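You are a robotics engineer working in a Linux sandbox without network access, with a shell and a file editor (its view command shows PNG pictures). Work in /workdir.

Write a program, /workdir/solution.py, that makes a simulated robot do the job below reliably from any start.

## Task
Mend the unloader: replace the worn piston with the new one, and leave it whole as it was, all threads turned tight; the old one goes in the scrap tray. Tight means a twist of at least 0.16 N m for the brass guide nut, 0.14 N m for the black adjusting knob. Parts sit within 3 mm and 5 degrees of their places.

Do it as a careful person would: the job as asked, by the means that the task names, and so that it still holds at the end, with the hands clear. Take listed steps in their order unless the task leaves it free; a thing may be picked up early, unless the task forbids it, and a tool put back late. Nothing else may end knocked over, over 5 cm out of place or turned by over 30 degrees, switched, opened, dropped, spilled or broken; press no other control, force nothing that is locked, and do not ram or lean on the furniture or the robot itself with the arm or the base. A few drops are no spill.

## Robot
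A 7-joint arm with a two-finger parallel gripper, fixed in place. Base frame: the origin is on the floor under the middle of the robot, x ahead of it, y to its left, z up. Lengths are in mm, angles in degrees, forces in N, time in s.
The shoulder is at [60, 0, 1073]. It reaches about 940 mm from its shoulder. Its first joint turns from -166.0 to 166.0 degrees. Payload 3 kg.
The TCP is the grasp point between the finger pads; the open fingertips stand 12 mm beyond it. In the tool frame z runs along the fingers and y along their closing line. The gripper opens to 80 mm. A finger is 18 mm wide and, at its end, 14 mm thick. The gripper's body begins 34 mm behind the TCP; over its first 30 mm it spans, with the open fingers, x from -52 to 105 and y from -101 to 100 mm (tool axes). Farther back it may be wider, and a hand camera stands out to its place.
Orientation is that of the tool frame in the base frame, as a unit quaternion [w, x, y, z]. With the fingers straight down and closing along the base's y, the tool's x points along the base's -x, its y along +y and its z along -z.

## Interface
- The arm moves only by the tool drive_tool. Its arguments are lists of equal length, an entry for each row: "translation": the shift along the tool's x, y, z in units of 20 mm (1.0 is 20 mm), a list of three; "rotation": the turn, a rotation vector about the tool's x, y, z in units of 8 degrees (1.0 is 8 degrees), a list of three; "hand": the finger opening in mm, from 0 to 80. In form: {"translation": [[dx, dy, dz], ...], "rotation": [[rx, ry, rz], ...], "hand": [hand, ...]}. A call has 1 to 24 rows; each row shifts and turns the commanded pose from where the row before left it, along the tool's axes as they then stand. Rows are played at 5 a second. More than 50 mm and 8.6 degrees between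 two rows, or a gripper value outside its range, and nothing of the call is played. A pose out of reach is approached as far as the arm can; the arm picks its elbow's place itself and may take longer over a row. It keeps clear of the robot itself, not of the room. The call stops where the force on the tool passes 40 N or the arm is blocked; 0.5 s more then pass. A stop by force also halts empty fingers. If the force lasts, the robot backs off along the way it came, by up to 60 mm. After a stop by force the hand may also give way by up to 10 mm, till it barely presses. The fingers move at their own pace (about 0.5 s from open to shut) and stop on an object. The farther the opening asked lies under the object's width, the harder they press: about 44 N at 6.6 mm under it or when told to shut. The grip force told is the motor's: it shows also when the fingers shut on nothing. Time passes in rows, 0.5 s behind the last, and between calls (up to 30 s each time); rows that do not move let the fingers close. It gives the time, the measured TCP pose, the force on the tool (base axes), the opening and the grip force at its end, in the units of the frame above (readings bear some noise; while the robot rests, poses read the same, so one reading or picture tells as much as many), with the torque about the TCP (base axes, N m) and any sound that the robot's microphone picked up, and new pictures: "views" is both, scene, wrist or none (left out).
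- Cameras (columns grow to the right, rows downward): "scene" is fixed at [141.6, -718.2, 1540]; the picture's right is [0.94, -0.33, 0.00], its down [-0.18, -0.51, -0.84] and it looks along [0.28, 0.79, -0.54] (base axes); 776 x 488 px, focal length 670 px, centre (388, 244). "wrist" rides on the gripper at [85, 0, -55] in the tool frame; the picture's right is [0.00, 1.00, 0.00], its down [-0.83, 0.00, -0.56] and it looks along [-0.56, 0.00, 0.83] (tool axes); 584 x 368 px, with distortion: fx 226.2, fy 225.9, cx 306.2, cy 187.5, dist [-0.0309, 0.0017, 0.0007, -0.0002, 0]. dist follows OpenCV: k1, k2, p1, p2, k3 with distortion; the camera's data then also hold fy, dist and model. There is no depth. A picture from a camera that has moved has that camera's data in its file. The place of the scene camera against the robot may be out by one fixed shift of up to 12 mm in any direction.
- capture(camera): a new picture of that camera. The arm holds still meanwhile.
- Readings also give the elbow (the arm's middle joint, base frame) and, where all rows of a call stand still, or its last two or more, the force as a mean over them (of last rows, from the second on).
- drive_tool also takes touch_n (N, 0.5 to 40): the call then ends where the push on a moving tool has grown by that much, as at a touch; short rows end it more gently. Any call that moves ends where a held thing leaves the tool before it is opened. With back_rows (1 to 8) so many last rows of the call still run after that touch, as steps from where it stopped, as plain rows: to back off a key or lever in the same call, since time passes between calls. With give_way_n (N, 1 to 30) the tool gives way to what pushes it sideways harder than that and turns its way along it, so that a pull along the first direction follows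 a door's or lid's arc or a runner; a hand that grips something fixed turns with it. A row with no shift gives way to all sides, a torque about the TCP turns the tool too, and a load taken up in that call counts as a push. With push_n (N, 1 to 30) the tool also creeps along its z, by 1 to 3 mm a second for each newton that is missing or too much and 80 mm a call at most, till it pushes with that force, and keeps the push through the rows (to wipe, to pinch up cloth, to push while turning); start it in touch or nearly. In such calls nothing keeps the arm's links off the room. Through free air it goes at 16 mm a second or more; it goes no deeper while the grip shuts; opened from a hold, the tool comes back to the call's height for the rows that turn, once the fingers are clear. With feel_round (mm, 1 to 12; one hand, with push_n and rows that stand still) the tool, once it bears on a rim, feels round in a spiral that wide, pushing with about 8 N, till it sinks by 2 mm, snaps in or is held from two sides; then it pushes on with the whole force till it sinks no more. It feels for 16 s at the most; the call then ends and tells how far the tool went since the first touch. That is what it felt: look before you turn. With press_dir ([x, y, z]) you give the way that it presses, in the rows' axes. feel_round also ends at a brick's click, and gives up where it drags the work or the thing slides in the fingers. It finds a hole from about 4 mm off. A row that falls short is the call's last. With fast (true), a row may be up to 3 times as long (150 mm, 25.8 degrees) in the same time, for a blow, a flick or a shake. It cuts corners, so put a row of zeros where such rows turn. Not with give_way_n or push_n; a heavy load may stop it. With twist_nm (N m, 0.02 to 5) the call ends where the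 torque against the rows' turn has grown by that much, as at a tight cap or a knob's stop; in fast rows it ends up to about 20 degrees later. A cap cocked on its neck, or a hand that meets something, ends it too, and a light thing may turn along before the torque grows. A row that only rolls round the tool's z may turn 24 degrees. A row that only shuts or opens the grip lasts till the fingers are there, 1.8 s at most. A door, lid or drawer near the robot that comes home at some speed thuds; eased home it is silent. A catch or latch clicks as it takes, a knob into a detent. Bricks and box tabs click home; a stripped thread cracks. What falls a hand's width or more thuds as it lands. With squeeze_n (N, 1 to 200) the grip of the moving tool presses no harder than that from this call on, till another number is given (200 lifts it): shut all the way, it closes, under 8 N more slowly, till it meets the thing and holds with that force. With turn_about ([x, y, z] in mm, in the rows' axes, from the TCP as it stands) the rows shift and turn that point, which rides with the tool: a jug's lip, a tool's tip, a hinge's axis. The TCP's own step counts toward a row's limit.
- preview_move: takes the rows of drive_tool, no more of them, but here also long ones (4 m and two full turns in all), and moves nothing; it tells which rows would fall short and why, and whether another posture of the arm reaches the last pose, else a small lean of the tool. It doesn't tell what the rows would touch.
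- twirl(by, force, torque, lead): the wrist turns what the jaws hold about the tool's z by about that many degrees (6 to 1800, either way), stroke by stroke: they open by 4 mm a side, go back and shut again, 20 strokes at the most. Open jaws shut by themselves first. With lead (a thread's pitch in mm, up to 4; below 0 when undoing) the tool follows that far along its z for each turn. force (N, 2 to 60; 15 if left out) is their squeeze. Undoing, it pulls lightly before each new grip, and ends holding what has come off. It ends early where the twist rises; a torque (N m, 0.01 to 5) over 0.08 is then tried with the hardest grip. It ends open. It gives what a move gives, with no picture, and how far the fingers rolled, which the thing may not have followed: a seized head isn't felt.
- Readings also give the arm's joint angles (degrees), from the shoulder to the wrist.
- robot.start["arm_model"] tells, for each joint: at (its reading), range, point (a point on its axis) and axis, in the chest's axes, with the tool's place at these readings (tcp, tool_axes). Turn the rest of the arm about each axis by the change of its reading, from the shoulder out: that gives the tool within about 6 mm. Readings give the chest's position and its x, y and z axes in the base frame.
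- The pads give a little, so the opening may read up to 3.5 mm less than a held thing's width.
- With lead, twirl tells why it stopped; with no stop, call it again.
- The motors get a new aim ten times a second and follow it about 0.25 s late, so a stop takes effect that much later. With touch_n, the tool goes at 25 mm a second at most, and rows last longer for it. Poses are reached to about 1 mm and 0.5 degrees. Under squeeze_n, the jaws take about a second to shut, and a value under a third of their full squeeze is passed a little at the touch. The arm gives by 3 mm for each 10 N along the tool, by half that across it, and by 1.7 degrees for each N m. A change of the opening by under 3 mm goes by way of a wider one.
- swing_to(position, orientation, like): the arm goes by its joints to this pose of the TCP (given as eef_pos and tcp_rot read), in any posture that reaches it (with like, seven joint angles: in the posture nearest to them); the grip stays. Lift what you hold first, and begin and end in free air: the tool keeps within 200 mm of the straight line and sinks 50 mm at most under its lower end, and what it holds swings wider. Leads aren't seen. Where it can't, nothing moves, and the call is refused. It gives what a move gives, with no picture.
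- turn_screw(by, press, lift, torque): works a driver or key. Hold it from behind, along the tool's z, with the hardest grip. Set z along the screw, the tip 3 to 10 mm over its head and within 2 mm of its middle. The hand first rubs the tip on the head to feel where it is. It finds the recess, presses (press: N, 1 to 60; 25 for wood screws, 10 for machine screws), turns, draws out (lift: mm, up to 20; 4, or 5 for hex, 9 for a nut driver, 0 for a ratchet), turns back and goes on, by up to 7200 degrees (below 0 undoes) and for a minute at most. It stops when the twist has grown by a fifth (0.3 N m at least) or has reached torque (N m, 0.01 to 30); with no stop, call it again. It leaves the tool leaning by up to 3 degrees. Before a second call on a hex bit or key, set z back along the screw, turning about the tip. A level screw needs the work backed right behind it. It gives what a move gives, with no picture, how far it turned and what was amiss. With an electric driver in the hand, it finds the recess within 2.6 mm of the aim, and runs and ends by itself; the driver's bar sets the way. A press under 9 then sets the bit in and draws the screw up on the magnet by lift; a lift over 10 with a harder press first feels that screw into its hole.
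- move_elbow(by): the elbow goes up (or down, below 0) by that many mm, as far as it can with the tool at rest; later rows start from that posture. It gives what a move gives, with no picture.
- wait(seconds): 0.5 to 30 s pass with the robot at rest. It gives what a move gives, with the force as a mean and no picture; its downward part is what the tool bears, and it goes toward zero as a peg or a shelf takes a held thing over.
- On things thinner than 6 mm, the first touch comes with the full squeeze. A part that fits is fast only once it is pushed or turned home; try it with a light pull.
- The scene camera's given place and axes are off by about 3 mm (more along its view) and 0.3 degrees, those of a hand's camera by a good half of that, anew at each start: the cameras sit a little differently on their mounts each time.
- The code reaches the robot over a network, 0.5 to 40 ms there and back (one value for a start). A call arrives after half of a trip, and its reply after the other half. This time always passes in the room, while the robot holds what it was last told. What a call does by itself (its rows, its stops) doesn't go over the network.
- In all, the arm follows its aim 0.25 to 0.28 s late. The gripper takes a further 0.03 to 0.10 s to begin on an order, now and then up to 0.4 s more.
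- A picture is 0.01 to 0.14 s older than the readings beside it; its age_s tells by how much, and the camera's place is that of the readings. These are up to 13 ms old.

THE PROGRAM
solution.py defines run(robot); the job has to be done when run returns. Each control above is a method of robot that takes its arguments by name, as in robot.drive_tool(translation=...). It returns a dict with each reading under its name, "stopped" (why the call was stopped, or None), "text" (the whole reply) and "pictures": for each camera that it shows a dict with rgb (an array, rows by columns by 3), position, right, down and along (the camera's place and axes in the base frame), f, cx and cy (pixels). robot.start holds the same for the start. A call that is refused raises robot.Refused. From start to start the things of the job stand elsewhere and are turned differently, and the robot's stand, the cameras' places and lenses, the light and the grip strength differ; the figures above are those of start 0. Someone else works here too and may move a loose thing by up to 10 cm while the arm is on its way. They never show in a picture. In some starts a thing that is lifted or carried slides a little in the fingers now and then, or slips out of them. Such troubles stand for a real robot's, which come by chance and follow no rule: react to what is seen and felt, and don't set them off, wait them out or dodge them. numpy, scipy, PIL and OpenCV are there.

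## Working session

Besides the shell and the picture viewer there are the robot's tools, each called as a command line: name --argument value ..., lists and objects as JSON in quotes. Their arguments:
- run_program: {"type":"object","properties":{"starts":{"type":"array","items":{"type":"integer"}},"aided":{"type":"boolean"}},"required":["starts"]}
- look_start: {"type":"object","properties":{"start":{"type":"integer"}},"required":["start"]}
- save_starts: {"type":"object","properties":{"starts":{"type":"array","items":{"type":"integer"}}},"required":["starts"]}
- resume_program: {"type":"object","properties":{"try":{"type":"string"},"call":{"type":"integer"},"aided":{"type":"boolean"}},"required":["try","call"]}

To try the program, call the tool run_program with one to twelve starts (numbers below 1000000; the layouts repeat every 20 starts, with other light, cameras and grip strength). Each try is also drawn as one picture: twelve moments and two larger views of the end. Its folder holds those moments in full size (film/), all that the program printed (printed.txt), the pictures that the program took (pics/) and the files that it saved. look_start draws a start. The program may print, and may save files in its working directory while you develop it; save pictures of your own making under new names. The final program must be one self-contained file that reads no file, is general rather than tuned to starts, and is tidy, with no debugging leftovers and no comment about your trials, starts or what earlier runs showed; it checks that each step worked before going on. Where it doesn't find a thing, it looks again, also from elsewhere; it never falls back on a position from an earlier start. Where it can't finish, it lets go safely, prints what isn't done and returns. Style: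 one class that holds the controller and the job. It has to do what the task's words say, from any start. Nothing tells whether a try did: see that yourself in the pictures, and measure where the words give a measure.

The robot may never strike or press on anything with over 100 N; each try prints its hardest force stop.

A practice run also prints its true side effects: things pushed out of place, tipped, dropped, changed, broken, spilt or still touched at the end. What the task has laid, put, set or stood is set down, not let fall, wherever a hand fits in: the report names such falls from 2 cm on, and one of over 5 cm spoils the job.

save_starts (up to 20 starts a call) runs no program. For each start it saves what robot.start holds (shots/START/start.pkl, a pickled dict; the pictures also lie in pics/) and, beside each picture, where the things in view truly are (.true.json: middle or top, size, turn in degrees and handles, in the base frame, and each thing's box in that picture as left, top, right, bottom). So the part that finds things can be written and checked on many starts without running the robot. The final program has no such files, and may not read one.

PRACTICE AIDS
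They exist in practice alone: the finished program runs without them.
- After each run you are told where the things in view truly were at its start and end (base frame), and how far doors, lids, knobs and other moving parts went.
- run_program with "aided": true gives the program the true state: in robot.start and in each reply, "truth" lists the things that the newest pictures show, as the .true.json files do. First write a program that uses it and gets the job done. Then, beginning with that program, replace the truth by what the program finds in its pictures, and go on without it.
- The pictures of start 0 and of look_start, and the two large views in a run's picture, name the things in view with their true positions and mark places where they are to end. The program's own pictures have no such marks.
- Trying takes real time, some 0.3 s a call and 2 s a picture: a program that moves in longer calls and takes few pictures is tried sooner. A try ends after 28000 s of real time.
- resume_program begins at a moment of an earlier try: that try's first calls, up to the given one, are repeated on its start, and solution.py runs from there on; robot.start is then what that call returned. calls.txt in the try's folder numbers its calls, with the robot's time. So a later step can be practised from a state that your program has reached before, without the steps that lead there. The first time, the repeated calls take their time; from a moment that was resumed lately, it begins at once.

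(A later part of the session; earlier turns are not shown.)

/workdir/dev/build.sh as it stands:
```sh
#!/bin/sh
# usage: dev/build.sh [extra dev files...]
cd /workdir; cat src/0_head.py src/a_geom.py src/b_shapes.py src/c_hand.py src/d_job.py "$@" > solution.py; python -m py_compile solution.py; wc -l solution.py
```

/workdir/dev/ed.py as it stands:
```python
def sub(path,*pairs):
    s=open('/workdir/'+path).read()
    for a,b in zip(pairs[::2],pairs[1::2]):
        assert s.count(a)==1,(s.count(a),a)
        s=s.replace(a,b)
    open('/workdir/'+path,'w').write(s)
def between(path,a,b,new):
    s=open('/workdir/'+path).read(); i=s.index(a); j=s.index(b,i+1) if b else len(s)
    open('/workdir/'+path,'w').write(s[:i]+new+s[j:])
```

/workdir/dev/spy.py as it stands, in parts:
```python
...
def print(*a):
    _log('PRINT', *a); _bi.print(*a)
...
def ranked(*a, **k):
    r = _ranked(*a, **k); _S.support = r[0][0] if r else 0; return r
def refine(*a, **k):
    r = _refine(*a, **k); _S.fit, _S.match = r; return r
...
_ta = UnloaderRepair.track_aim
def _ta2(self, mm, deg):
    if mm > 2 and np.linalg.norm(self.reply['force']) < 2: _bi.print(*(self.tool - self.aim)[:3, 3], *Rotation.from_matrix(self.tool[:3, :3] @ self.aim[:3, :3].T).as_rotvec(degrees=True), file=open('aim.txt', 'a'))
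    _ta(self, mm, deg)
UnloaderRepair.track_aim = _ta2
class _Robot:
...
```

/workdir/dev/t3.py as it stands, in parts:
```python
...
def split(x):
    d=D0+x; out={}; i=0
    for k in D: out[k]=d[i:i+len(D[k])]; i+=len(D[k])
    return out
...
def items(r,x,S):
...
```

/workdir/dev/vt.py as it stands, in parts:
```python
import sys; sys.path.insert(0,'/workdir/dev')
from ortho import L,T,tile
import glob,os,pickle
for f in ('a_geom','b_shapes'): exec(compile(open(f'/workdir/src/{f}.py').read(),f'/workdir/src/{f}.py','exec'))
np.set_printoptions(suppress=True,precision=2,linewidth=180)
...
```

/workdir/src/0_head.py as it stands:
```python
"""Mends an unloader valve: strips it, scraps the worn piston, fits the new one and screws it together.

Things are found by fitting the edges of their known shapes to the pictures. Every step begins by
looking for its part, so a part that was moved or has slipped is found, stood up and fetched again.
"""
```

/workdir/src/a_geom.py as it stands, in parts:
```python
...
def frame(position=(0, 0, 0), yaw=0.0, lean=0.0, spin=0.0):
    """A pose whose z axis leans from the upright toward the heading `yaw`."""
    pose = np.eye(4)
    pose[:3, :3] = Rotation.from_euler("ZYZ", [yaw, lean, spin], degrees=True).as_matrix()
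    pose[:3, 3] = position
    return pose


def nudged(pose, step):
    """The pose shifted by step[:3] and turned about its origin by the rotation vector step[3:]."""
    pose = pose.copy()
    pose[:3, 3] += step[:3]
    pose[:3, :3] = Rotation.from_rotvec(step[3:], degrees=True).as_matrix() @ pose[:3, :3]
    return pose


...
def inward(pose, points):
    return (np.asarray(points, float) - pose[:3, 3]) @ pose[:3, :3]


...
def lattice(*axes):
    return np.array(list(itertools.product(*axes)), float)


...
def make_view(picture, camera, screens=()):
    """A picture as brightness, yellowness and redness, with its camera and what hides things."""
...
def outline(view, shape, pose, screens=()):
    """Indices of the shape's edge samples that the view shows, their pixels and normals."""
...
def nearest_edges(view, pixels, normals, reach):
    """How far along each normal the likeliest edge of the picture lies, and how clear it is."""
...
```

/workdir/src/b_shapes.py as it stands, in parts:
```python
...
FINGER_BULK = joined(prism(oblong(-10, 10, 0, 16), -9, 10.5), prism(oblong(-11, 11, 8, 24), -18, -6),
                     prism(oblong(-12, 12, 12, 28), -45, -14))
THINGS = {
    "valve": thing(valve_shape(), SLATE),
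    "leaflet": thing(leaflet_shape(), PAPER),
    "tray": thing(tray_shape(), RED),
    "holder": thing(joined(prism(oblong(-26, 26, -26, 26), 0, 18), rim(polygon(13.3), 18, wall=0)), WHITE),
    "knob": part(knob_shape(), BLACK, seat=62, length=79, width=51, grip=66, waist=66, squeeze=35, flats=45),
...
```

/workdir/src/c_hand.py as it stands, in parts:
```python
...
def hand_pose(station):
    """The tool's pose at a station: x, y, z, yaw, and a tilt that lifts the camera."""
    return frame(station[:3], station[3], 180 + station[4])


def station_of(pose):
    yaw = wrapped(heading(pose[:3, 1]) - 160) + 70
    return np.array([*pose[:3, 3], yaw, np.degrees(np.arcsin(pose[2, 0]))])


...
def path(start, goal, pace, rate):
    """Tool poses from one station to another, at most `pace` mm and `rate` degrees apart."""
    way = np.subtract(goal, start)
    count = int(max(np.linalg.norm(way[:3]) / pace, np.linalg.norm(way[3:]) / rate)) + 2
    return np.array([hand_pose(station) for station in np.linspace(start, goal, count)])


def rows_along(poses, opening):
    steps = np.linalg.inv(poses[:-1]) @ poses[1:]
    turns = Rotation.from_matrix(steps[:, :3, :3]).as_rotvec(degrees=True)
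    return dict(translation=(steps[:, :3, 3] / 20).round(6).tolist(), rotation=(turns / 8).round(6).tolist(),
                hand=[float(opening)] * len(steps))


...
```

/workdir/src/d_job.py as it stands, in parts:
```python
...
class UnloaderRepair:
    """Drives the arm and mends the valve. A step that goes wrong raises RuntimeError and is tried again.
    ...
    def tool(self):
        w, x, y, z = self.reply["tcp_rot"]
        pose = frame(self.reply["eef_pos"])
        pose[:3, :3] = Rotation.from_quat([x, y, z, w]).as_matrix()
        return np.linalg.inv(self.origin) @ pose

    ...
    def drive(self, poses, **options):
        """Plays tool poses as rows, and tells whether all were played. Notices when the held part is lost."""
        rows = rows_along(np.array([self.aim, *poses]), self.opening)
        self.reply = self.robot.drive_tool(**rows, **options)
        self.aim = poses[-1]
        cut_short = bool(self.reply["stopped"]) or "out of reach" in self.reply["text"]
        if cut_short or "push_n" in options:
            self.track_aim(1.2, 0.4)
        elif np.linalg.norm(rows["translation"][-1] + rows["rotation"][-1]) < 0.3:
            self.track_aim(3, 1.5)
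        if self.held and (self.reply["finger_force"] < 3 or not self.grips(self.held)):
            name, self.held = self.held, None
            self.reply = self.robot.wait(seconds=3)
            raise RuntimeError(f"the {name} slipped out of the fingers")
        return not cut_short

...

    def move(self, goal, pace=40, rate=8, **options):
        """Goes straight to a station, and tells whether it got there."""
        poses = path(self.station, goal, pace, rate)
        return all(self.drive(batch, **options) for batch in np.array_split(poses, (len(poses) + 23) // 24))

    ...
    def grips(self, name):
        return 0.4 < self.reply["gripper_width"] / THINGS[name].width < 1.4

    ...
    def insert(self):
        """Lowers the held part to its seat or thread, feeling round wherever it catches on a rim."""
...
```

View /workdir/runs/020_start27/film.png

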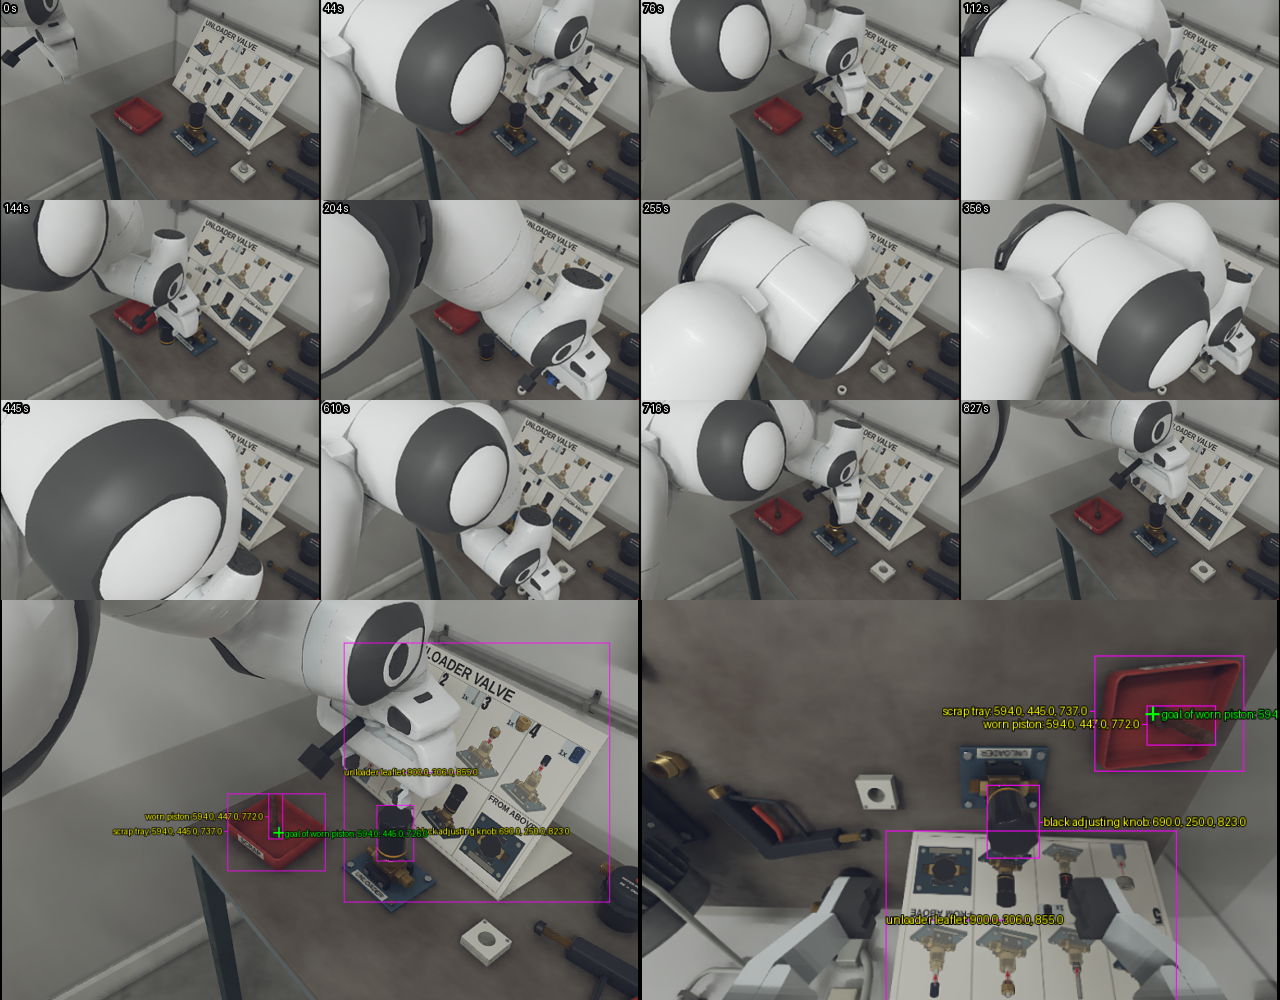

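```bash
cd /workdir; for d in runs/020*; do echo $d $(grep -E "sight (spring|collar|new piston|nut) P\[ +0\. +0\. .*True" $d/log.txt | tail -4 | sed 's/.*TRUE//; s/yaw.*//' | tr -s ' \n' ' '); done; sed -n '/collar is no longer/,/insert/p' runs/020_start38/log.txt | grep -v " look \|False s" | cut -c1-190; python - <<'E'
import numpy as np,glob
np.set_printoptions(suppress=True,precision=2,linewidth=200)
for f in sorted(glob.glob('/workdir/runs/020*/aim.txt')):
    a=np.loadtxt(f); big=np.flatnonzero(abs(a[:,:3]).max(1)>2.5); print(f[-15:-8],len(a),np.median(abs(a),0)*1.48,big)
a=np.loadtxt('/workdir/runs/020_start20/aim.txt'); print(a[:14].T); print(a[50:76].T)
E
grep " look " runs/020_start20/log.txt | head -13
```

```text
runs/020_start20 [-1. -0.8 86.2] tilt 0 [ 0. 0.2 78.2] tilt 0 [ -1. 0.2 103.2] tilt 0 [ 0. 0.2 123.2] tilt 0
runs/020_start21 [-0.1 0.1 86.4] tilt 0 [-0.1 0.1 78.4] tilt 0 [ -0.1 -0.9 103.4] tilt 0 [ -0.1 -0.9 123.4] tilt 0
runs/020_start22 [-1.2 -0.7 86.4] tilt 0 [-0.2 0.3 78.4] tilt 0 [ 0.8 -0.7 103.4] tilt 0 [ -0.2 0.3 123.4] tilt 0
runs/020_start24 [-0.1 1.1 86.5] tilt 0 [-0.1 0.1 78.5] tilt 0 [ -0.1 0.1 103.5] tilt 0 [ 0.9 -0.9 123.5] tilt 0
runs/020_start25 [ 0. 0.1 86.3] tilt 0 [ 0. 0.1 78.3] tilt 0 [ 0. 0.1 103.3] tilt 0 [ -1. 0.1 123.3] tilt 0
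runs/020_start26 [-0.1 1.2 86.2] tilt 0 [-0.1 0.2 78.2] tilt 0 [ 0.9 -0.8 103.2] tilt 0 [ -0.1 0.2 123.2] tilt 0
runs/020_start27 [-1. -0.9 86.5] tilt 0 [ 0. 0.1 78.5] tilt 0 [ 0. 0.1 103.5] tilt 0 [ 0. 0.1 123.5] tilt 0
runs/020_start28 [ 0. 0. 86.1] tilt 0 [ 0. 0. 78.1] tilt 0 [ 0. 0. 103.1] tilt 0 [ 0. 1. 123.1] tilt 0
runs/020_start29 [ 0. -0.9 86.3] tilt 0 [ 0. 0.1 78.3] tilt 0 [ 0. 0.1 103.3] tilt 0 [ 0. 0.1 123.3] tilt 0
runs/020_start37 [-0.9 0.1 86.1] tilt 0 [ 0.1 0.1 78.1] tilt 0 [ -0.9 0.1 103.1] tilt 0 [ 0.1 0.1 123.1] tilt 0
runs/020_start38 [-1. 0.3 86.6] tilt 0 [-0. 0.3 78.6] tilt 0 [ -1. -0.7 103.6] tilt 0 [ -0. 0.3 123.6] tilt 0
runs/020_start39 [ 0.1 -0.8 86.4] tilt 0 [ 0.1 0.2 78.4] tilt 0 [ -0.9 0.2 103.4] tilt 0 [ 0.1 0.2 123.4] tilt 0
 546 PRINT Setback: the collar is no longer where it was
 546 > put_on collar call 294
 562  search [(0.52, [-86.0, -76.0, 6.0], 0), (0.52, [-86.0, -76.0, 6.0], 0), (0.26, [104.0, -3.0, 13.0], 90), (0.25, [-86.0, -76.0, 13.0], 90)] 3s
 577  study collar [-86.4 -76.2   5.5] view -> True s=0.56 [-86.8 -76.1   5.7] lean 0 hd -4 TRUE [-87.  -75.7   5.6] tilt 0 yaw -87.0 
 577  > pick_up collar call 312
 577   plan_grasp collar -> ([-86.8 -76.1  15.6  60.  -15. ],45.0)  
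 591   lower [-86.8 -76.1  37.2  60.  -15. ] 0 -> -0.5 [-86.1 -76.5  36.7  59.9 -15.2] F[-0.4, 0.2, -0.2] Tz-0.02 w44.6 g0.0 
 592   sight collar P[-86.8 -76.1   0.2] view -> True s=0.57 [-86.2 -75.6   5.7] lean 0 hd -3 TRUE [-87.  -75.7   5.6] tilt 0 yaw -87.0 
 595   lower [-86.2 -75.6  15.6  60.  -15. ] 8 -> 0.3 [-85.9 -74.4  15.9  59.9 -14.8] F[-0.3, -0.1, -0.2] Tz-0.01 w44.6 g0.0 
 596   sight collar P[-86.2 -75.6   0.2] view -> True s=0.51 [-85.9 -75.1   5.7] lean 0 hd -2 TRUE [-87.  -75.7   5.6] tilt 0 yaw -87.0 
 598   close_fingers collar -> None [-86.  -74.5  15.9  59.8 -14.8] F[0.7, 0.0, 0.3] Tz-0.06 w23.7 g24.1 
 598 > set_down call 323
 598  plan_set_down -> ([-120. -160.    0.],[-119.6 -160.    15.7    0.   -15. ])  
 608  has_slid view -> True m=0.39 [-119.4 -159.6  149. ] lean 4 hd -62 fit [-113.4 -159.5  142.8] lean 19 hd -0 TRUE [-119.9 -159.8  149.6] tilt 0 yaw -146.0 
 608 > set_down call 328
 608  plan_set_down -> ([-120. -160.    0.],[-120.2 -160.    15.6    0.   -20. ])  
 610  has_slid view -> True m=0.50 [-120.4 -159.8  150.3] lean 5 hd -62 fit [-113.1 -159.7  143.1] lean 18 hd -0 TRUE [-120.9 -159.8  150.6] tilt 5 yaw -146.0 
 610 > set_down call 331
 610  plan_set_down -> ([-120. -160.    0.],[-118.8 -160.    15.1    0.   -15. ])  
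 612  has_slid view -> False m=0.64 [-119.1 -159.9  150.3] lean 0 hd -62 fit [-121.1 -159.9  151.6] lean 1 hd -62 TRUE [-119.9 -159.8  150.6] tilt 0 yaw -146.0 
 612  spot_is_free [-120. -160.    0.] view -> True  
 620  lower [-118.8 -160.     5.1    0.   -15. ] 16 -> 10.5 [-119.  -160.    15.6    0.   -15.1] F[-0.1, -0.1, 0.6] Tz0.04 w23.6 g24.1 
 622 > put_on collar call 338
 626  sight collar P[-120. -160.    0.] view -> True s=0.56 [-120.9 -159.9    5.5] lean 0 hd -62 TRUE [-120.9 -159.8    5.6] tilt 0 yaw -146.0 
 626  > pick_up collar call 342
 626   plan_grasp collar -> ([-120.9 -159.9   15.     0.     0. ],45.0)  
 636   lower [-120.9 -159.9   37.     0.     0. ] 0 -> -1.0 [-121.3 -160.8   36.     0.3    0.2] F[-0.6, -0.7, 0.5] Tz-0.04 w45.1 g0.0 
 637   sight collar P[-120.9 -159.9   -0. ] view -> True s=0.59 [-120.3 -160.     5.5] lean 0 hd -62 TRUE [-120.9 -159.8    5.6] tilt 0 yaw -146.0 
 640   lower [-120.3 -160.    15.     0.     0. ] 8 -> -1.1 [-120.8 -159.8   13.9   -0.1    0.1] F[-0.2, -0.3, 0.0] Tz0.02 w45.1 g0.0 
 641   sight collar P[-120.3 -160.    -0. ] view -> True s=0.55 [-120.1 -159.9    5.5] lean 0 hd -62 TRUE [-120.9 -159.8    5.6] tilt 0 yaw -146.0 
 643   close_fingers collar -> None [-120.9 -159.8   14.1   -0.1    0.1] F[0.4, 0.7, 0.4] Tz-0.01 w23.6 g23.2 
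 643  > insert call 353
start20 238 [0.48 0.43 0.55 0.14 0.17 0.15] [178]
start21 234 [0.81 0.67 0.76 0.17 0.14 0.14] [  3   6  60  67 101 159 161 163 172 179 182 183 191]
start22 254 [0.76 0.67 0.65 0.17 0.16 0.15] [ 17  18  48  49  52  76  79 107 114 137 138 139 253]
start24 248 [0.95 0.66 0.88 0.16 0.14 0.18] [  6   7   9  10  11  14  17  18  20  61 101 105 106 114 211 212 247]
start25 231 [0.6  0.48 0.57 0.14 0.12 0.19] [15]
start26 235 [0.56 0.44 0.72 0.14 0.12 0.16] [ 98 108 112]
start27 272 [0.62 0.5  0.59 0.17 0.16 0.12] [139 142]
start28 253 [0.58 0.46 0.72 0.14 0.17 0.14] [  4  12  48 117 175 176 177]
start29 227 [0.72 0.75 0.89 0.17 0.16 0.18] [ 10  44  48  49  50  52  53 104 110 125 155 167 193 196]
start37 235 [0.47 0.48 0.77 0.17 0.14 0.13] []
start38 269 [0.53 0.56 0.72 0.16 0.17 0.1 ] [  7 144]
start39 224 [0.67 0.65 0.59 0.17 0.14 0.13] [ 14  15  55 154 173 175 177 193 196 223]
[[-0.95 -1.   -0.61 -0.88 -0.68  0.22 -0.07 -1.23 -0.58  0.35  0.28 -1.27 -0.17 -0.24]
 [ 0.62  0.72  0.99  0.15  0.95  1.05  1.15 -0.05  0.    0.22  1.05  1.85  1.25  1.06]
 [ 0.2   0.18 -0.29 -0.39  0.11  0.21  0.02  0.52  0.42  0.32  0.42 -1.18 -1.28 -1.13]
 [ 0.    0.   -0.   -0.36  0.1   0.04  0.23 -0.11 -0.   -0.25 -0.   -0.   -0.   -0.  ]
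 [ 0.    0.    0.   -0.05  0.06  0.22 -0.11 -0.23 -0.16 -0.21 -0.11 -0.11 -0.11 -0.1 ]
 [ 0.1   0.2   0.1  -0.13 -0.24 -0.13 -0.24 -0.01 -0.01  0.   -0.01 -0.01 -0.01 -0.01]]
[[ 0.37  0.12 -0.06  1.6   0.57  0.46 -0.06 -0.06 -0.05 -0.16  0.44 -0.4  -0.35 -0.86 -0.09 -0.76 -0.91 -0.32 -0.38 -0.31 -1.16 -0.06  0.54  0.14  0.21  0.17]
 [-0.15  0.13  0.37  0.25  0.29  0.23  0.12  0.12  0.09  0.32 -0.18  0.32 -0.03  1.04  0.45  0.94  0.8  -0.35 -0.3  -0.25 -0.18  0.42  0.52  0.62  0.44 -0.02]
 [ 0.07  0.3  -0.06  0.9   0.48  0.43 -0.89 -0.78 -0.67  0.12 -0.18 -0.56  1.   -0.1   0.32  0.4   0.33  0.81  0.68  0.62  1.31  1.21  1.92 -0.3  -0.28 -0.23]
 [ 0.34  0.34 -0.1  -0.11 -0.1  -0.08 -0.11 -0.11 -0.1  -0.11 -0.11 -0.1  -0.11 -0.11  0.34  0.34 -0.1  -0.11 -0.1  -0.08  0.23  0.19  0.19  0.19  0.19 -0.06]
 [ 0.09  0.11  0.29  0.11  0.1   0.08  0.    0.    0.    0.    0.    0.    0.    0.   -0.23 -0.23  0.1   0.11  0.1   0.08 -0.11 -0.17 -0.17 -0.17 -0.17 -0.08]
 [ 0.23  0.21  0.18  0.21  0.18  0.15 -0.01  0.1   0.08  0.1  -0.01 -0.01 -0.01 -0.01 -0.01 -0.01 -0.01 -0.01 -0.01 -0.01 -0.13  0.04  0.04  0.05 -0.07 -0.06]]
   8 look 1 [ 505.   171.8 1037.9    0.     0. ]
  12  look 2 [-90.6 -39.  279.7   0.1   0. ]
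  14  look 3 [ -0.9   0.2 177.6 -22.6  -0.2]
  18  look 4 [ -0.7   1.  178.1  67.3  -0.1]
  22  look 5 [  0.2   1.1 178.2 157.4  -0.2]
  27 look 6 [-130.1  -38.8  250.    -0.2   -0.1]
  30 look 7 [-131.2 -260.   250.5   -0.    -0.2]
  34 look 8 [ 49.4 -80.  230.4  90.    0. ]
  38 look 9 [  0.3  20.2 230.3 170.    0.2]
  44 look 10 [-129.7  151.1  250.4   -0.    -0.1]
  48 look 11 [-131.3  -38.1  248.8   -0.    -0.1]
  52 look 12 [-130.3  -38.7  248.7   -0.    -0.1]
  62 look 13 [  19.3 -189.7  165.7   -0.    -0.1]
```

```bash
cd /workdir; grep " look " runs/020_start24/log.txt | head -15;  python - <<'E'
import numpy as np,glob
np.set_printoptions(suppress=True,precision=2,linewidth=200)
a=np.loadtxt('/workdir/runs/020_start24/aim.txt'); print(a[:24].T)
E
sed -n '8,22p' runs/020_start24/calls.txt | cut -c1-260; cat runs/020_start24/pics/00[56]*.json | tr -d ' \n' | cut -c1-900
```

```text
  21 look 1 [ 493.5  369.6 1101.9    0.     0. ]
  25  look 2 [-87.9 -42.3 281.    0.4   0. ]
  27  look 3 [  2.3   2.2 182.4 -22.3   0.2]
  31  look 4 [  1.4   0.7 173.8  67.3   0.2]
  35  look 5 [  0.2   0.5 177.8 157.3  -0.1]
  41 look 6 [-127.   -39.7  251.2    0.1    0. ]
  43 look 7 [-130.8 -260.1  253.6    0.1   -0.1]
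  47 look 8 [ 49.6 -78.1 225.2  90.1  -0.2]
  51 look 9 [ -0.3  20.4 231.8 169.9   0. ]
  57 look 10 [-131.8  151.3  250.6    0.     0.1]
  60 look 11 [-134.4  -38.8  248.4    0.     0.1]
  64 look 12 [-128.7  -39.9  250.7    0.     0.1]
  73 look 13 [  22.6 -192.1  165.8    0.1    0. ]
  76  look 14 [  2.8   3.3 165.5   0.1   0. ]
 145  look 15 [-118.3    1.4  209.5    0.4   -0.1]
[[ 0.33  1.1   1.56  1.79  1.43  2.11  2.31  1.42  0.22  3.01 -0.81 -0.41 -0.32 -1.8  -4.39  1.21  1.13  2.76  2.82  2.43  2.53  1.23  1.43  1.22]
 [-0.72 -0.97  0.38  0.06  0.04 -2.25  2.16  0.65  0.54  0.27 -0.14  1.95  0.44  1.26  1.15  0.07  0.05 -1.92  3.35 -1.85 -3.15  0.25  0.35  0.31]
 [-0.6   0.2  -0.4  -0.5  -0.41  1.    4.4  -4.2  -0.2   1.21  3.61 -4.79  1.81  0.61 -1.59  0.81  0.6   0.8   0.51  0.62  1.61  0.61  0.7   0.51]
 [ 0.    0.    0.    0.    0.   -0.   -0.07 -0.25  0.02  0.23  0.23  0.24 -0.11  0.11  0.11  0.11  0.1  -0.11 -0.11  0.    0.    0.    0.    0.  ]
 [ 0.    0.    0.    0.    0.    0.    0.25 -0.03  0.11  0.   -0.11  0.08  0.01  0.11  0.11  0.11  0.1  -0.   -0.    0.    0.    0.    0.    0.  ]
 [ 0.07  0.15  0.23  0.3   0.26  0.39  0.16 -0.21 -0.18  0.12  0.12  0.12 -0.09  0.01  0.01  0.01  0.01  0.12  0.12 -0.03 -0.03 -0.03 -0.02 -0.03]]
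8 26.3 s drive_tool
9 27.1 s drive_tool
10 30.2 s drive_tool
11 31.0 s drive_tool
12 34.1 s drive_tool
13 34.9 s drive_tool
14 39.9 s drive_tool
15 40.6 s drive_tool
16 42.6 s drive_tool
17 43.4 s drive_tool
18 46.5 s drive_tool
19 47.3 s drive_tool
20 50.0 s drive_tool
21 50.8 s drive_tool
22 55.9 s drive_toolcat: 'runs/020_start24/pics/00[56]*.json': No such file or directory
```

```bash
cd /workdir; cat > dev/e15.py <<'E'

def run(robot):
    np.set_printoptions(suppress=True, precision=1, linewidth=200)
    j=UnloaderRepair(robot); A=np.array([560,330,950,-20,0.]); B=np.array([450,100,950,70,0.]); C=np.array([560,330,950,70,0.])
    def go(goal,ease,pace=40,rate=8):
        s=j.station; n=len(path(s,goal,pace,rate))
        u=np.linspace(0,1,n+(4 if ease else 0)); u=(1-np.cos(u*np.pi))/2 if ease==1 else u
        if ease==1: u=np.linspace(0,1,int(n*1.6)+1); u=(1-np.cos(u*np.pi))/2
        if ease==2: u=np.r_[0,np.cumsum(np.convolve(np.ones(n-1)/(n-1),np.ones(4)/4))]
        P=np.array([j.aim]+[hand_pose(s+(goal-s)*a) for a in u]); j.reply=robot.drive_tool(**rows_along(P,80)); j.aim=P[-1]
        E=[]
        for i in range(8):
            E.append(station_of(j.tool)-goal); j.reply=robot.wait(seconds=.5)
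        print(ease,pace,len(u),' '.join(str(e[:4]-E[-1][:4]) for e in E[:5]),E[-1][:4])
    j.move(A)
    for e in (0,1,2):
        for g in (B,C,A): go(g,e)
    p=robot.capture(camera='wrist')['pictures']['wrist']; print([list(p[k]) for k in ('position','right','down','along')],j.reply['tcp_rot'])
E
dev/build.sh dev/e15.py
```

```text
1107 solution.py
```

run_program --starts '[24,29]' --aided true

```text
start 24: the program ran to its end; ended at 111 s after 83 calls; force stops 0; side effects: none; picture: runs/021_start24/film.png
truly, at the start (base frame, mm): new piston middle [610.0, 210.0, 772.0], turned -90.0 degrees; black adjusting knob middle [590.0, 400.0, 823.0], turned -90.0 degrees; scrap top [530.0, 580.0, 726.0], turned -76.0 degrees
truly, at the end (base frame, mm): new piston middle [610.0, 210.0, 772.0], turned -90.0 degrees; black adjusting knob middle [590.0, 400.0, 823.0], turned -90.0 degrees; scrap top [530.0, 580.0, 726.0], turned -76.0 degrees; unloader leaflet middle [800.0, 479.0, 855.0], turned -91.0 degrees; scrap tray middle [530.0, 580.0, 737.0], turned -76.0 degrees; black filter housing middle [820.0, 117.0, 766.0], turned -90.0 degrees; black spray gun middle [653.0, 63.0, 738.0], turned -80.0 degrees
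0 40 13 [ 0.2  0.1 -0.1  0.1] [-0.1  0.   0.   0. ] [0. 0. 0. 0.] [0. 0. 0. 0.] [-0.1  0.   0.   0. ] [ 1.7  1.4  0.8 -0. ]
0 40 8 [0.  0.2 0.  0. ] [ 0.   0.  -0.1  0. ] [0. 0. 0. 0.] [0. 0. 0. 0.] [0. 0. 0. 0.] [-0.2 -1.1  1.9 -0. ]
0 40 13 [-0.1  0.   0.  -0.2] [0. 0. 0. 0.] [0. 0. 0. 0.] [0. 0. 0. 0.] [0. 0. 0. 0.] [ 0.7  0.8  0.7 -0. ]
1 40 21 [ 0.1  0.3 -0.1  0. ] [0. 0. 0. 0.] [0. 0. 0. 0.] [0. 0. 0. 0.] [0. 0. 0. 0.] [-0.5  1.   0.1  0. ]
1 40 13 [ 0.   0.1 -0.2 -0.2] [0. 0. 0. 0.] [0. 0. 0. 0.] [0. 0. 0. 0.] [0. 0. 0. 0.] [0.9 0.2 0.7 0. ]
1 40 21 [ 0.1 -0.1 -0.1 -0.1] [0.1 0.  0.  0. ] [0.1 0.  0.  0. ] [0. 0. 0. 0.] [0. 0. 0. 0.] [ 0.1  0.5  0.8 -0. ]
2 40 16 [ 0.   0.2  0.3 -0. ] [0. 0. 0. 0.] [0. 0. 0. 0.] [0. 0. 0. 0.] [0. 0. 0. 0.] [ 0.6 -0.1  0.1 -0.1]
2 40 11 [ 0.1  0.1 -0.1  0. ] [0. 0. 0. 0.] [0. 0. 0. 0.] [0. 0. 0. 0.] [0. 0. 0. 0.] [-0.9 -0.6 -1.1 -0.1]
2 40 16 [0. 0. 0. 0.] [0. 0. 0. 0.] [0. 0. 0. 0.] [0. 0. 0. 0.] [0. 0. 0. 0.] [-0.2  0.8 -0.2 -0. ]
[[np.float64(479.4), np.float64(360.0), np.float64(1004.7)], [np.float64(0.3418), np.float64(0.9398), np.float64(-0.0017)], [np.float64(0.7765), np.float64(-0.2814), np.float64(0.5637)], [np.float64(0.5292), np.float64(-0.1939), np.float64(-0.826)]] [0.001, 0.174, 0.985, -0.001]

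start 29: the program ran to its end; ended at 107 s after 83 calls; force stops 0; side effects: none; picture: runs/021_start29/film.png
truly, at the start (base frame, mm): new piston middle [660.0, 60.0, 772.0], turned -90.0 degrees; black adjusting knob middle [640.0, 250.0, 823.0], turned -90.0 degrees; scrap top [588.0, 418.0, 726.0], turned -86.0 degrees; brass hose nipple middle [470.0, -212.0, 739.0], turned -50.0 degrees; brass hose union middle [610.0, -244.0, 737.0], turned -110.0 degrees; black spray gun middle [703.0, -87.0, 738.0], turned -80.0 degrees
truly, at the end (base frame, mm): new piston middle [660.0, 60.0, 772.0], turned -90.0 degrees; black adjusting knob middle [640.0, 250.0, 823.0], turned -90.0 degrees; scrap top [588.0, 418.0, 726.0], turned -86.0 degrees; scrap tray middle [588.0, 418.0, 737.0], turned -86.0 degrees; unloader leaflet middle [863.0, 309.0, 855.0], turned -93.0 degrees
0 40 13 [-0.3 -0.1 -0.1 -0.2] [ 0.   0.  -0.1  0.2] [0. 0. 0. 0.] [0. 0. 0. 0.] [0. 0. 0. 0.] [0.1 0.8 0.2 0. ]
0 40 8 [ 0.6  0.9  0.3 -0. ] [0. 0. 0. 0.] [0. 0. 0. 0.] [0. 0. 0. 0.] [0. 0. 0. 0.] [-0.2  1.7 -1.5  0. ]
0 40 13 [ 0.  -0.1  0.  -0.2] [ 0.   0.  -0.1  0. ] [0. 0. 0. 0.] [0. 0. 0. 0.] [0. 0. 0. 0.] [ 0.4  0.6 -0.7  0.1]
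1 40 21 [-0.1  0.   0.   0. ] [0. 0. 0. 0.] [0. 0. 0. 0.] [0. 0. 0. 0.] [0. 0. 0. 0.] [-0.1  0.9 -0.5  0. ]
1 40 13 [-0.4  0.3  0.3  0. ] [0.1 0.  0.  0. ] [0. 0. 0. 0.] [0. 0. 0. 0.] [0.1 0.  0.  0. ] [-0.3  0.4 -1.3 -0. ]
1 40 21 [ 0.  -0.1 -0.2  0. ] [0. 0. 0. 0.] [0. 0. 0. 0.] [0. 0. 0. 0.] [0. 0. 0. 0.] [ 0.4  0.6 -0.6 -0. ]
2 40 16 [-0.1 -0.3  0.2  0. ] [0. 0. 0. 0.] [0.  0.  0.1 0. ] [0. 0. 0. 0.] [0.  0.  0.1 0. ] [ 1.1  0.7 -0.4 -0.3]
2 40 11 [-0.4  0.2  0.3 -0. ] [-0.1  0.   0.   0. ] [0. 0. 0. 0.] [-0.1  0.   0.   0. ] [0. 0. 0. 0.] [ 1.6  0.8 -1.7  0. ]
2 40 16 [0.  0.  0.1 0. ] [0. 0. 0. 0.] [0. 0. 0. 0.] [0. 0. 0. 0.] [0. 0. 0. 0.] [ 0.1  0.5 -0.7 -0.1]
[[np.float64(479.5), np.float64(359.8), np.float64(1003.9)], [np.float64(0.3429), np.float64(0.9394), np.float64(-0.0014)], [np.float64(0.7764), np.float64(-0.2825), np.float64(0.5633)], [np.float64(0.5287), np.float64(-0.1943), np.float64(-0.8263)]] [0.001, 0.175, 0.985, 0.0]
```

```bash
cd /workdir/dev; python - <<'E'
from ed import *
between('src/d_job.py','        rows = rows_along(np.array([self.aim, *poses])','    def move(','''        self.reply = self.robot.drive_tool(**rows_along(np.array([self.aim, *poses]), self.opening), **options)
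        fell_short = "out of reach" in self.reply["text"]
        if fell_short or "now the measured one" in self.reply["text"]:
            self.aim = self.tool
        else:
            self.track_aim(poses[-1], height_known=not self.reply["stopped"] and "push_n" not in options)
        if self.held and (self.reply["finger_force"] < 3 or not self.grips(self.held)):
            name, self.held = self.held, None
            self.reply = self.robot.wait(seconds=3)
            raise RuntimeError(f"the {name} slipped out of the fingers")
        return not (self.reply["stopped"] or fell_short)

    def track_aim(self, asked, height_known):
        """Keeps track of the commanded pose, which the readings only scatter round."""
        give = np.array(self.reply["force"]) @ self.origin[:3, :3] * [0.15, 0.15, 0.3]
        turn = Rotation.from_matrix(self.tool[:3, :3] @ asked[:3, :3].T).as_rotvec(degrees=True)
        error = np.r_[self.tool[:3, 3] - give - asked[:3, 3], turn]
        scatter = abs(error) < [6, 6, 6 * height_known, 1.5, 1.5, 1.5]
        self.aim = nudged(asked, np.where(scatter, error.clip(-1.5, 1.5) * np.repeat([0.12, 0.05], 3), error))

''')
between('dev/spy.py','def _ta2','UnloaderRepair.track_aim = ','''def _ta2(self, asked, height_known):
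    if height_known and np.linalg.norm(self.reply['force']) < 2: _bi.print(*(self.tool - asked)[:3, 3], *Rotation.from_matrix(self.tool[:3, :3] @ asked[:3, :3].T).as_rotvec(degrees=True), file=open('aim.txt', 'a'))
    _ta(self, asked, height_known)
''')
E
cat > vu.py <<'E'
import sys,glob,os,pickle,time; sys.path.insert(0,'/workdir/dev')
from ortho import tile
for f in ('a_geom','b_shapes','c_hand','d_job'): exec(compile(open(f'/workdir/src/{f}.py').read(),f'/workdir/src/{f}.py','exec'))
np.set_printoptions(suppress=True,precision=2,linewidth=180)
def U(f,n=None):
    if n is not None: f=f'/workdir/runs/{f}/v{n:03d}.pkl'
    c=pickle.load(open(f,'rb')); l=c['lens']
    v=make_view(dict(rgb=c['rgb'],f=l[0],fy=l[1],cx=l[2],cy=l[3],dist=l[4:]),c['camera'],[(FINGER_BULK,c['tool']@np.diag([1,s,1,1])@frame([0,c['w']/2,0])) for s in (1,-1)])
    v.c=c; v.name=f.split('runs/')[1][:-4]; v.tool=c['tool']; return v
def oth(v,name): return [(THINGS[n],p) for n,p in v.c['places'].items() if n not in (name,v.c['held'])]
def true(v,n): t=v.c['truth'][n]; return inward(v.c['origin'],t['centre']),t.get('tilt'),t.get('yaw')
def draw(v,items,size=380,h=None):
    px=[outline(v,*it)[1:] for it in items]; n=np.concatenate([p[1] for p in px]); px=np.concatenate([p[0] for p in px])
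    if not len(px): return np.zeros((size,size,3),np.uint8)
    c=(px.min(0)+px.max(0))/2; h=h or (px.max(0)-px.min(0)).max()/2+14; s=size/2/h
    M=np.array([[s,0,size/2-s*c[0]],[0,s,size/2-s*c[1]]])
    im=cv2.warpAffine(v.c['rgb'][:,:,::-1],M,(size,size),flags=cv2.INTER_CUBIC); im=(255*(im/255.)**.6).astype(np.uint8)
    sh,cl=nearest_edges(v,px,n,1)
    for p,g in zip(px@M[:,:2].T+M[:,2],cl*np.exp(-.5*sh**2)): cv2.circle(im,tuple(np.round(p*4).astype(int)),5,(0,int(255*g),int(255*(1-g))),-1,cv2.LINE_AA,2)
    cv2.putText(im,v.name,(4,14),0,.45,(0,255,255),1)
    return im
def whole(v,s=1.25):
    im=cv2.resize((255*(v.c['rgb'][:,:,::-1]/255.)**.7).astype(np.uint8),None,fx=s,fy=s,interpolation=cv2.INTER_CUBIC); cv2.putText(im,v.name,(4,14),0,.45,(0,255,255),1); return im
E
cat > t15.py <<'E'
from vu import *
from collections import defaultdict
rng=np.random.default_rng(0); R=defaultdict(list)
def fit(v,name,grasp):
    shape,axes,expected=THINGS[name],v.tool[:3,:3],v.tool@grasp
    leanings=[v.tool@frame(lean=l)@grasp for l in range(-12,13,2)]
    shifts=lattice(range(-3,4),[0],range(-3,15))@axes.T
    starts=[expected]+[p for _,p in ranked([v],shape,leanings,shifts,1)[:3]]
    fits=[refine([v],shape,s,[2,.3,3,0,4,0,0],axes=axes) for s in starts]
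    return max(fits,key=lambda f:f[1]-.015*np.linalg.norm(f[0][:3,3]-expected[:3,3]))
for f in sorted(glob.glob('/workdir/runs/020*/v*.pkl')):
    c=pickle.load(open(f,'rb'))
    if not c['held']: continue
    v=U(f); n=c['held']; g=c['grasp']; row=[]
    for d in (np.eye(4),frame([0,0,-4]),frame([0,0,-10]),frame([2,0,-3],0,rng.choice([-5,5]))):
        p,m=fit(v,n,d@g); e=(np.linalg.inv(v.tool)@p-g)[:3,3]; row+=[e[0],e[2],m]
    R[n].append(row)
for n,a in R.items():
    a=np.array(a); print(n,len(a)); print('  mean',a.mean(0)); print('  sd  ',a.std(0)); print('  min ',a.min(0)); print('  max ',a.max(0))
E
python t15.py
```

```text
knob 27
  mean [-0.18 -1.03  0.75 -0.18 -1.05  0.75 -0.18 -1.05  0.75 -0.18 -1.07  0.75]
  sd   [0.25 0.83 0.02 0.26 0.83 0.02 0.26 0.84 0.02 0.28 0.85 0.02]
  min  [-0.87 -3.86  0.71 -0.85 -3.91  0.71 -0.87 -3.89  0.71 -0.93 -3.9   0.71]
  max  [0.34 0.08 0.79 0.34 0.08 0.79 0.34 0.08 0.79 0.53 0.09 0.79]
collar 27
  mean [ 0.09 -0.4   0.66  0.43 -0.63  0.65  0.18 -0.5   0.66  0.4  -0.72  0.66]
  sd   [0.67 0.48 0.08 1.02 0.91 0.08 1.32 1.04 0.08 1.36 1.15 0.08]
  min  [-0.72 -2.11  0.33 -1.56 -3.37  0.33 -1.9  -3.46  0.33 -1.06 -3.71  0.34]
  max  [3.06 0.17 0.75 3.5  0.82 0.75 3.55 1.03 0.76 4.03 0.65 0.75]
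spring 25
  mean [ 0.35 -1.02  0.58  0.39 -1.08  0.58  0.41 -1.17  0.58  0.43 -1.12  0.58]
  sd   [0.78 0.55 0.07 1.03 0.69 0.06 0.98 0.78 0.06 1.1  0.56 0.06]
  min  [-1.41 -2.1   0.38 -3.05 -2.07  0.4  -3.23 -2.82  0.39 -2.86 -2.45  0.4 ]
  max  [1.73 0.2  0.68 1.86 1.48 0.68 2.1  1.67 0.68 3.5  0.42 0.68]
nut 24
  mean [ 0.27 -0.89  0.73  0.59 -1.18  0.73  0.65 -1.18  0.73  0.52 -1.06  0.73]
  sd   [0.52 0.62 0.03 0.56 0.61 0.02 0.66 0.62 0.03 0.56 0.63 0.03]
  min  [-1.25 -1.84  0.67 -1.13 -2.32  0.67 -0.74 -2.21  0.67 -1.07 -2.18  0.67]
  max  [1.22 0.66 0.77 1.42 0.57 0.77 1.87 0.15 0.77 1.44 0.48 0.78]
worn piston 12
  mean [-0.35 -0.41  0.57 -0.13 -1.11  0.56 -0.3  -0.63  0.57  0.44 -0.95  0.56]
  sd   [0.31 0.39 0.09 0.53 1.26 0.1  0.32 0.79 0.09 2.19 0.94 0.12]
  min  [-0.89 -1.02  0.33 -1.57 -3.04  0.33 -0.83 -2.39  0.35 -0.68 -2.6   0.24]
  max  [0.17 0.42 0.67 0.49 1.69 0.66 0.49 0.26 0.67 7.65 0.13 0.67]
new piston 12
  mean [ 0.42 -0.81  0.66  0.67 -1.81  0.67  0.69 -1.67  0.67 -0.27 -1.63  0.66]
  sd   [0.3  0.7  0.03 0.35 0.38 0.03 0.29 0.54 0.03 1.38 0.72 0.03]
  min  [ 0.1  -1.89  0.61 -0.22 -2.58  0.61  0.14 -2.67  0.59 -2.7  -2.79  0.61]
  max  [ 0.98  0.05  0.71  1.13 -1.4   0.71  1.16 -0.44  0.71  1.03 -0.66  0.7 ]
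```

```bash
cd /workdir; ls; ls src dev; wc -l src/*
```

```text
__pycache__
dev
pics
runs
shots
solution.py
src
start0
dev:
b_shapes_old.py
build.sh
e1.py
e10.py
e11.py
e12.py
e13.py
e14.py
e15.py
e2.py
e3.py
e4.py
e5.py
e6.py
e7.py
e8.py
e9.py
ed.py
lib.py
mont.py
mounts.pk
origins.pk
ortho.py
spy.py
t1.py
t10.py
t11.py
t12.py
t13.py
t14.py
t15.py
t2.py
t3.py
t4.py
t5.py
t6.py
t7.py
t8.py
t9.py
vt.py
vu.py

src:
0_head.py
a_geom.py
b_shapes.py
c_hand.py
d_job.py
    5 src/0_head.py
  349 src/a_geom.py
  134 src/b_shapes.py
   56 src/c_hand.py
  544 src/d_job.py
 1088 total
```

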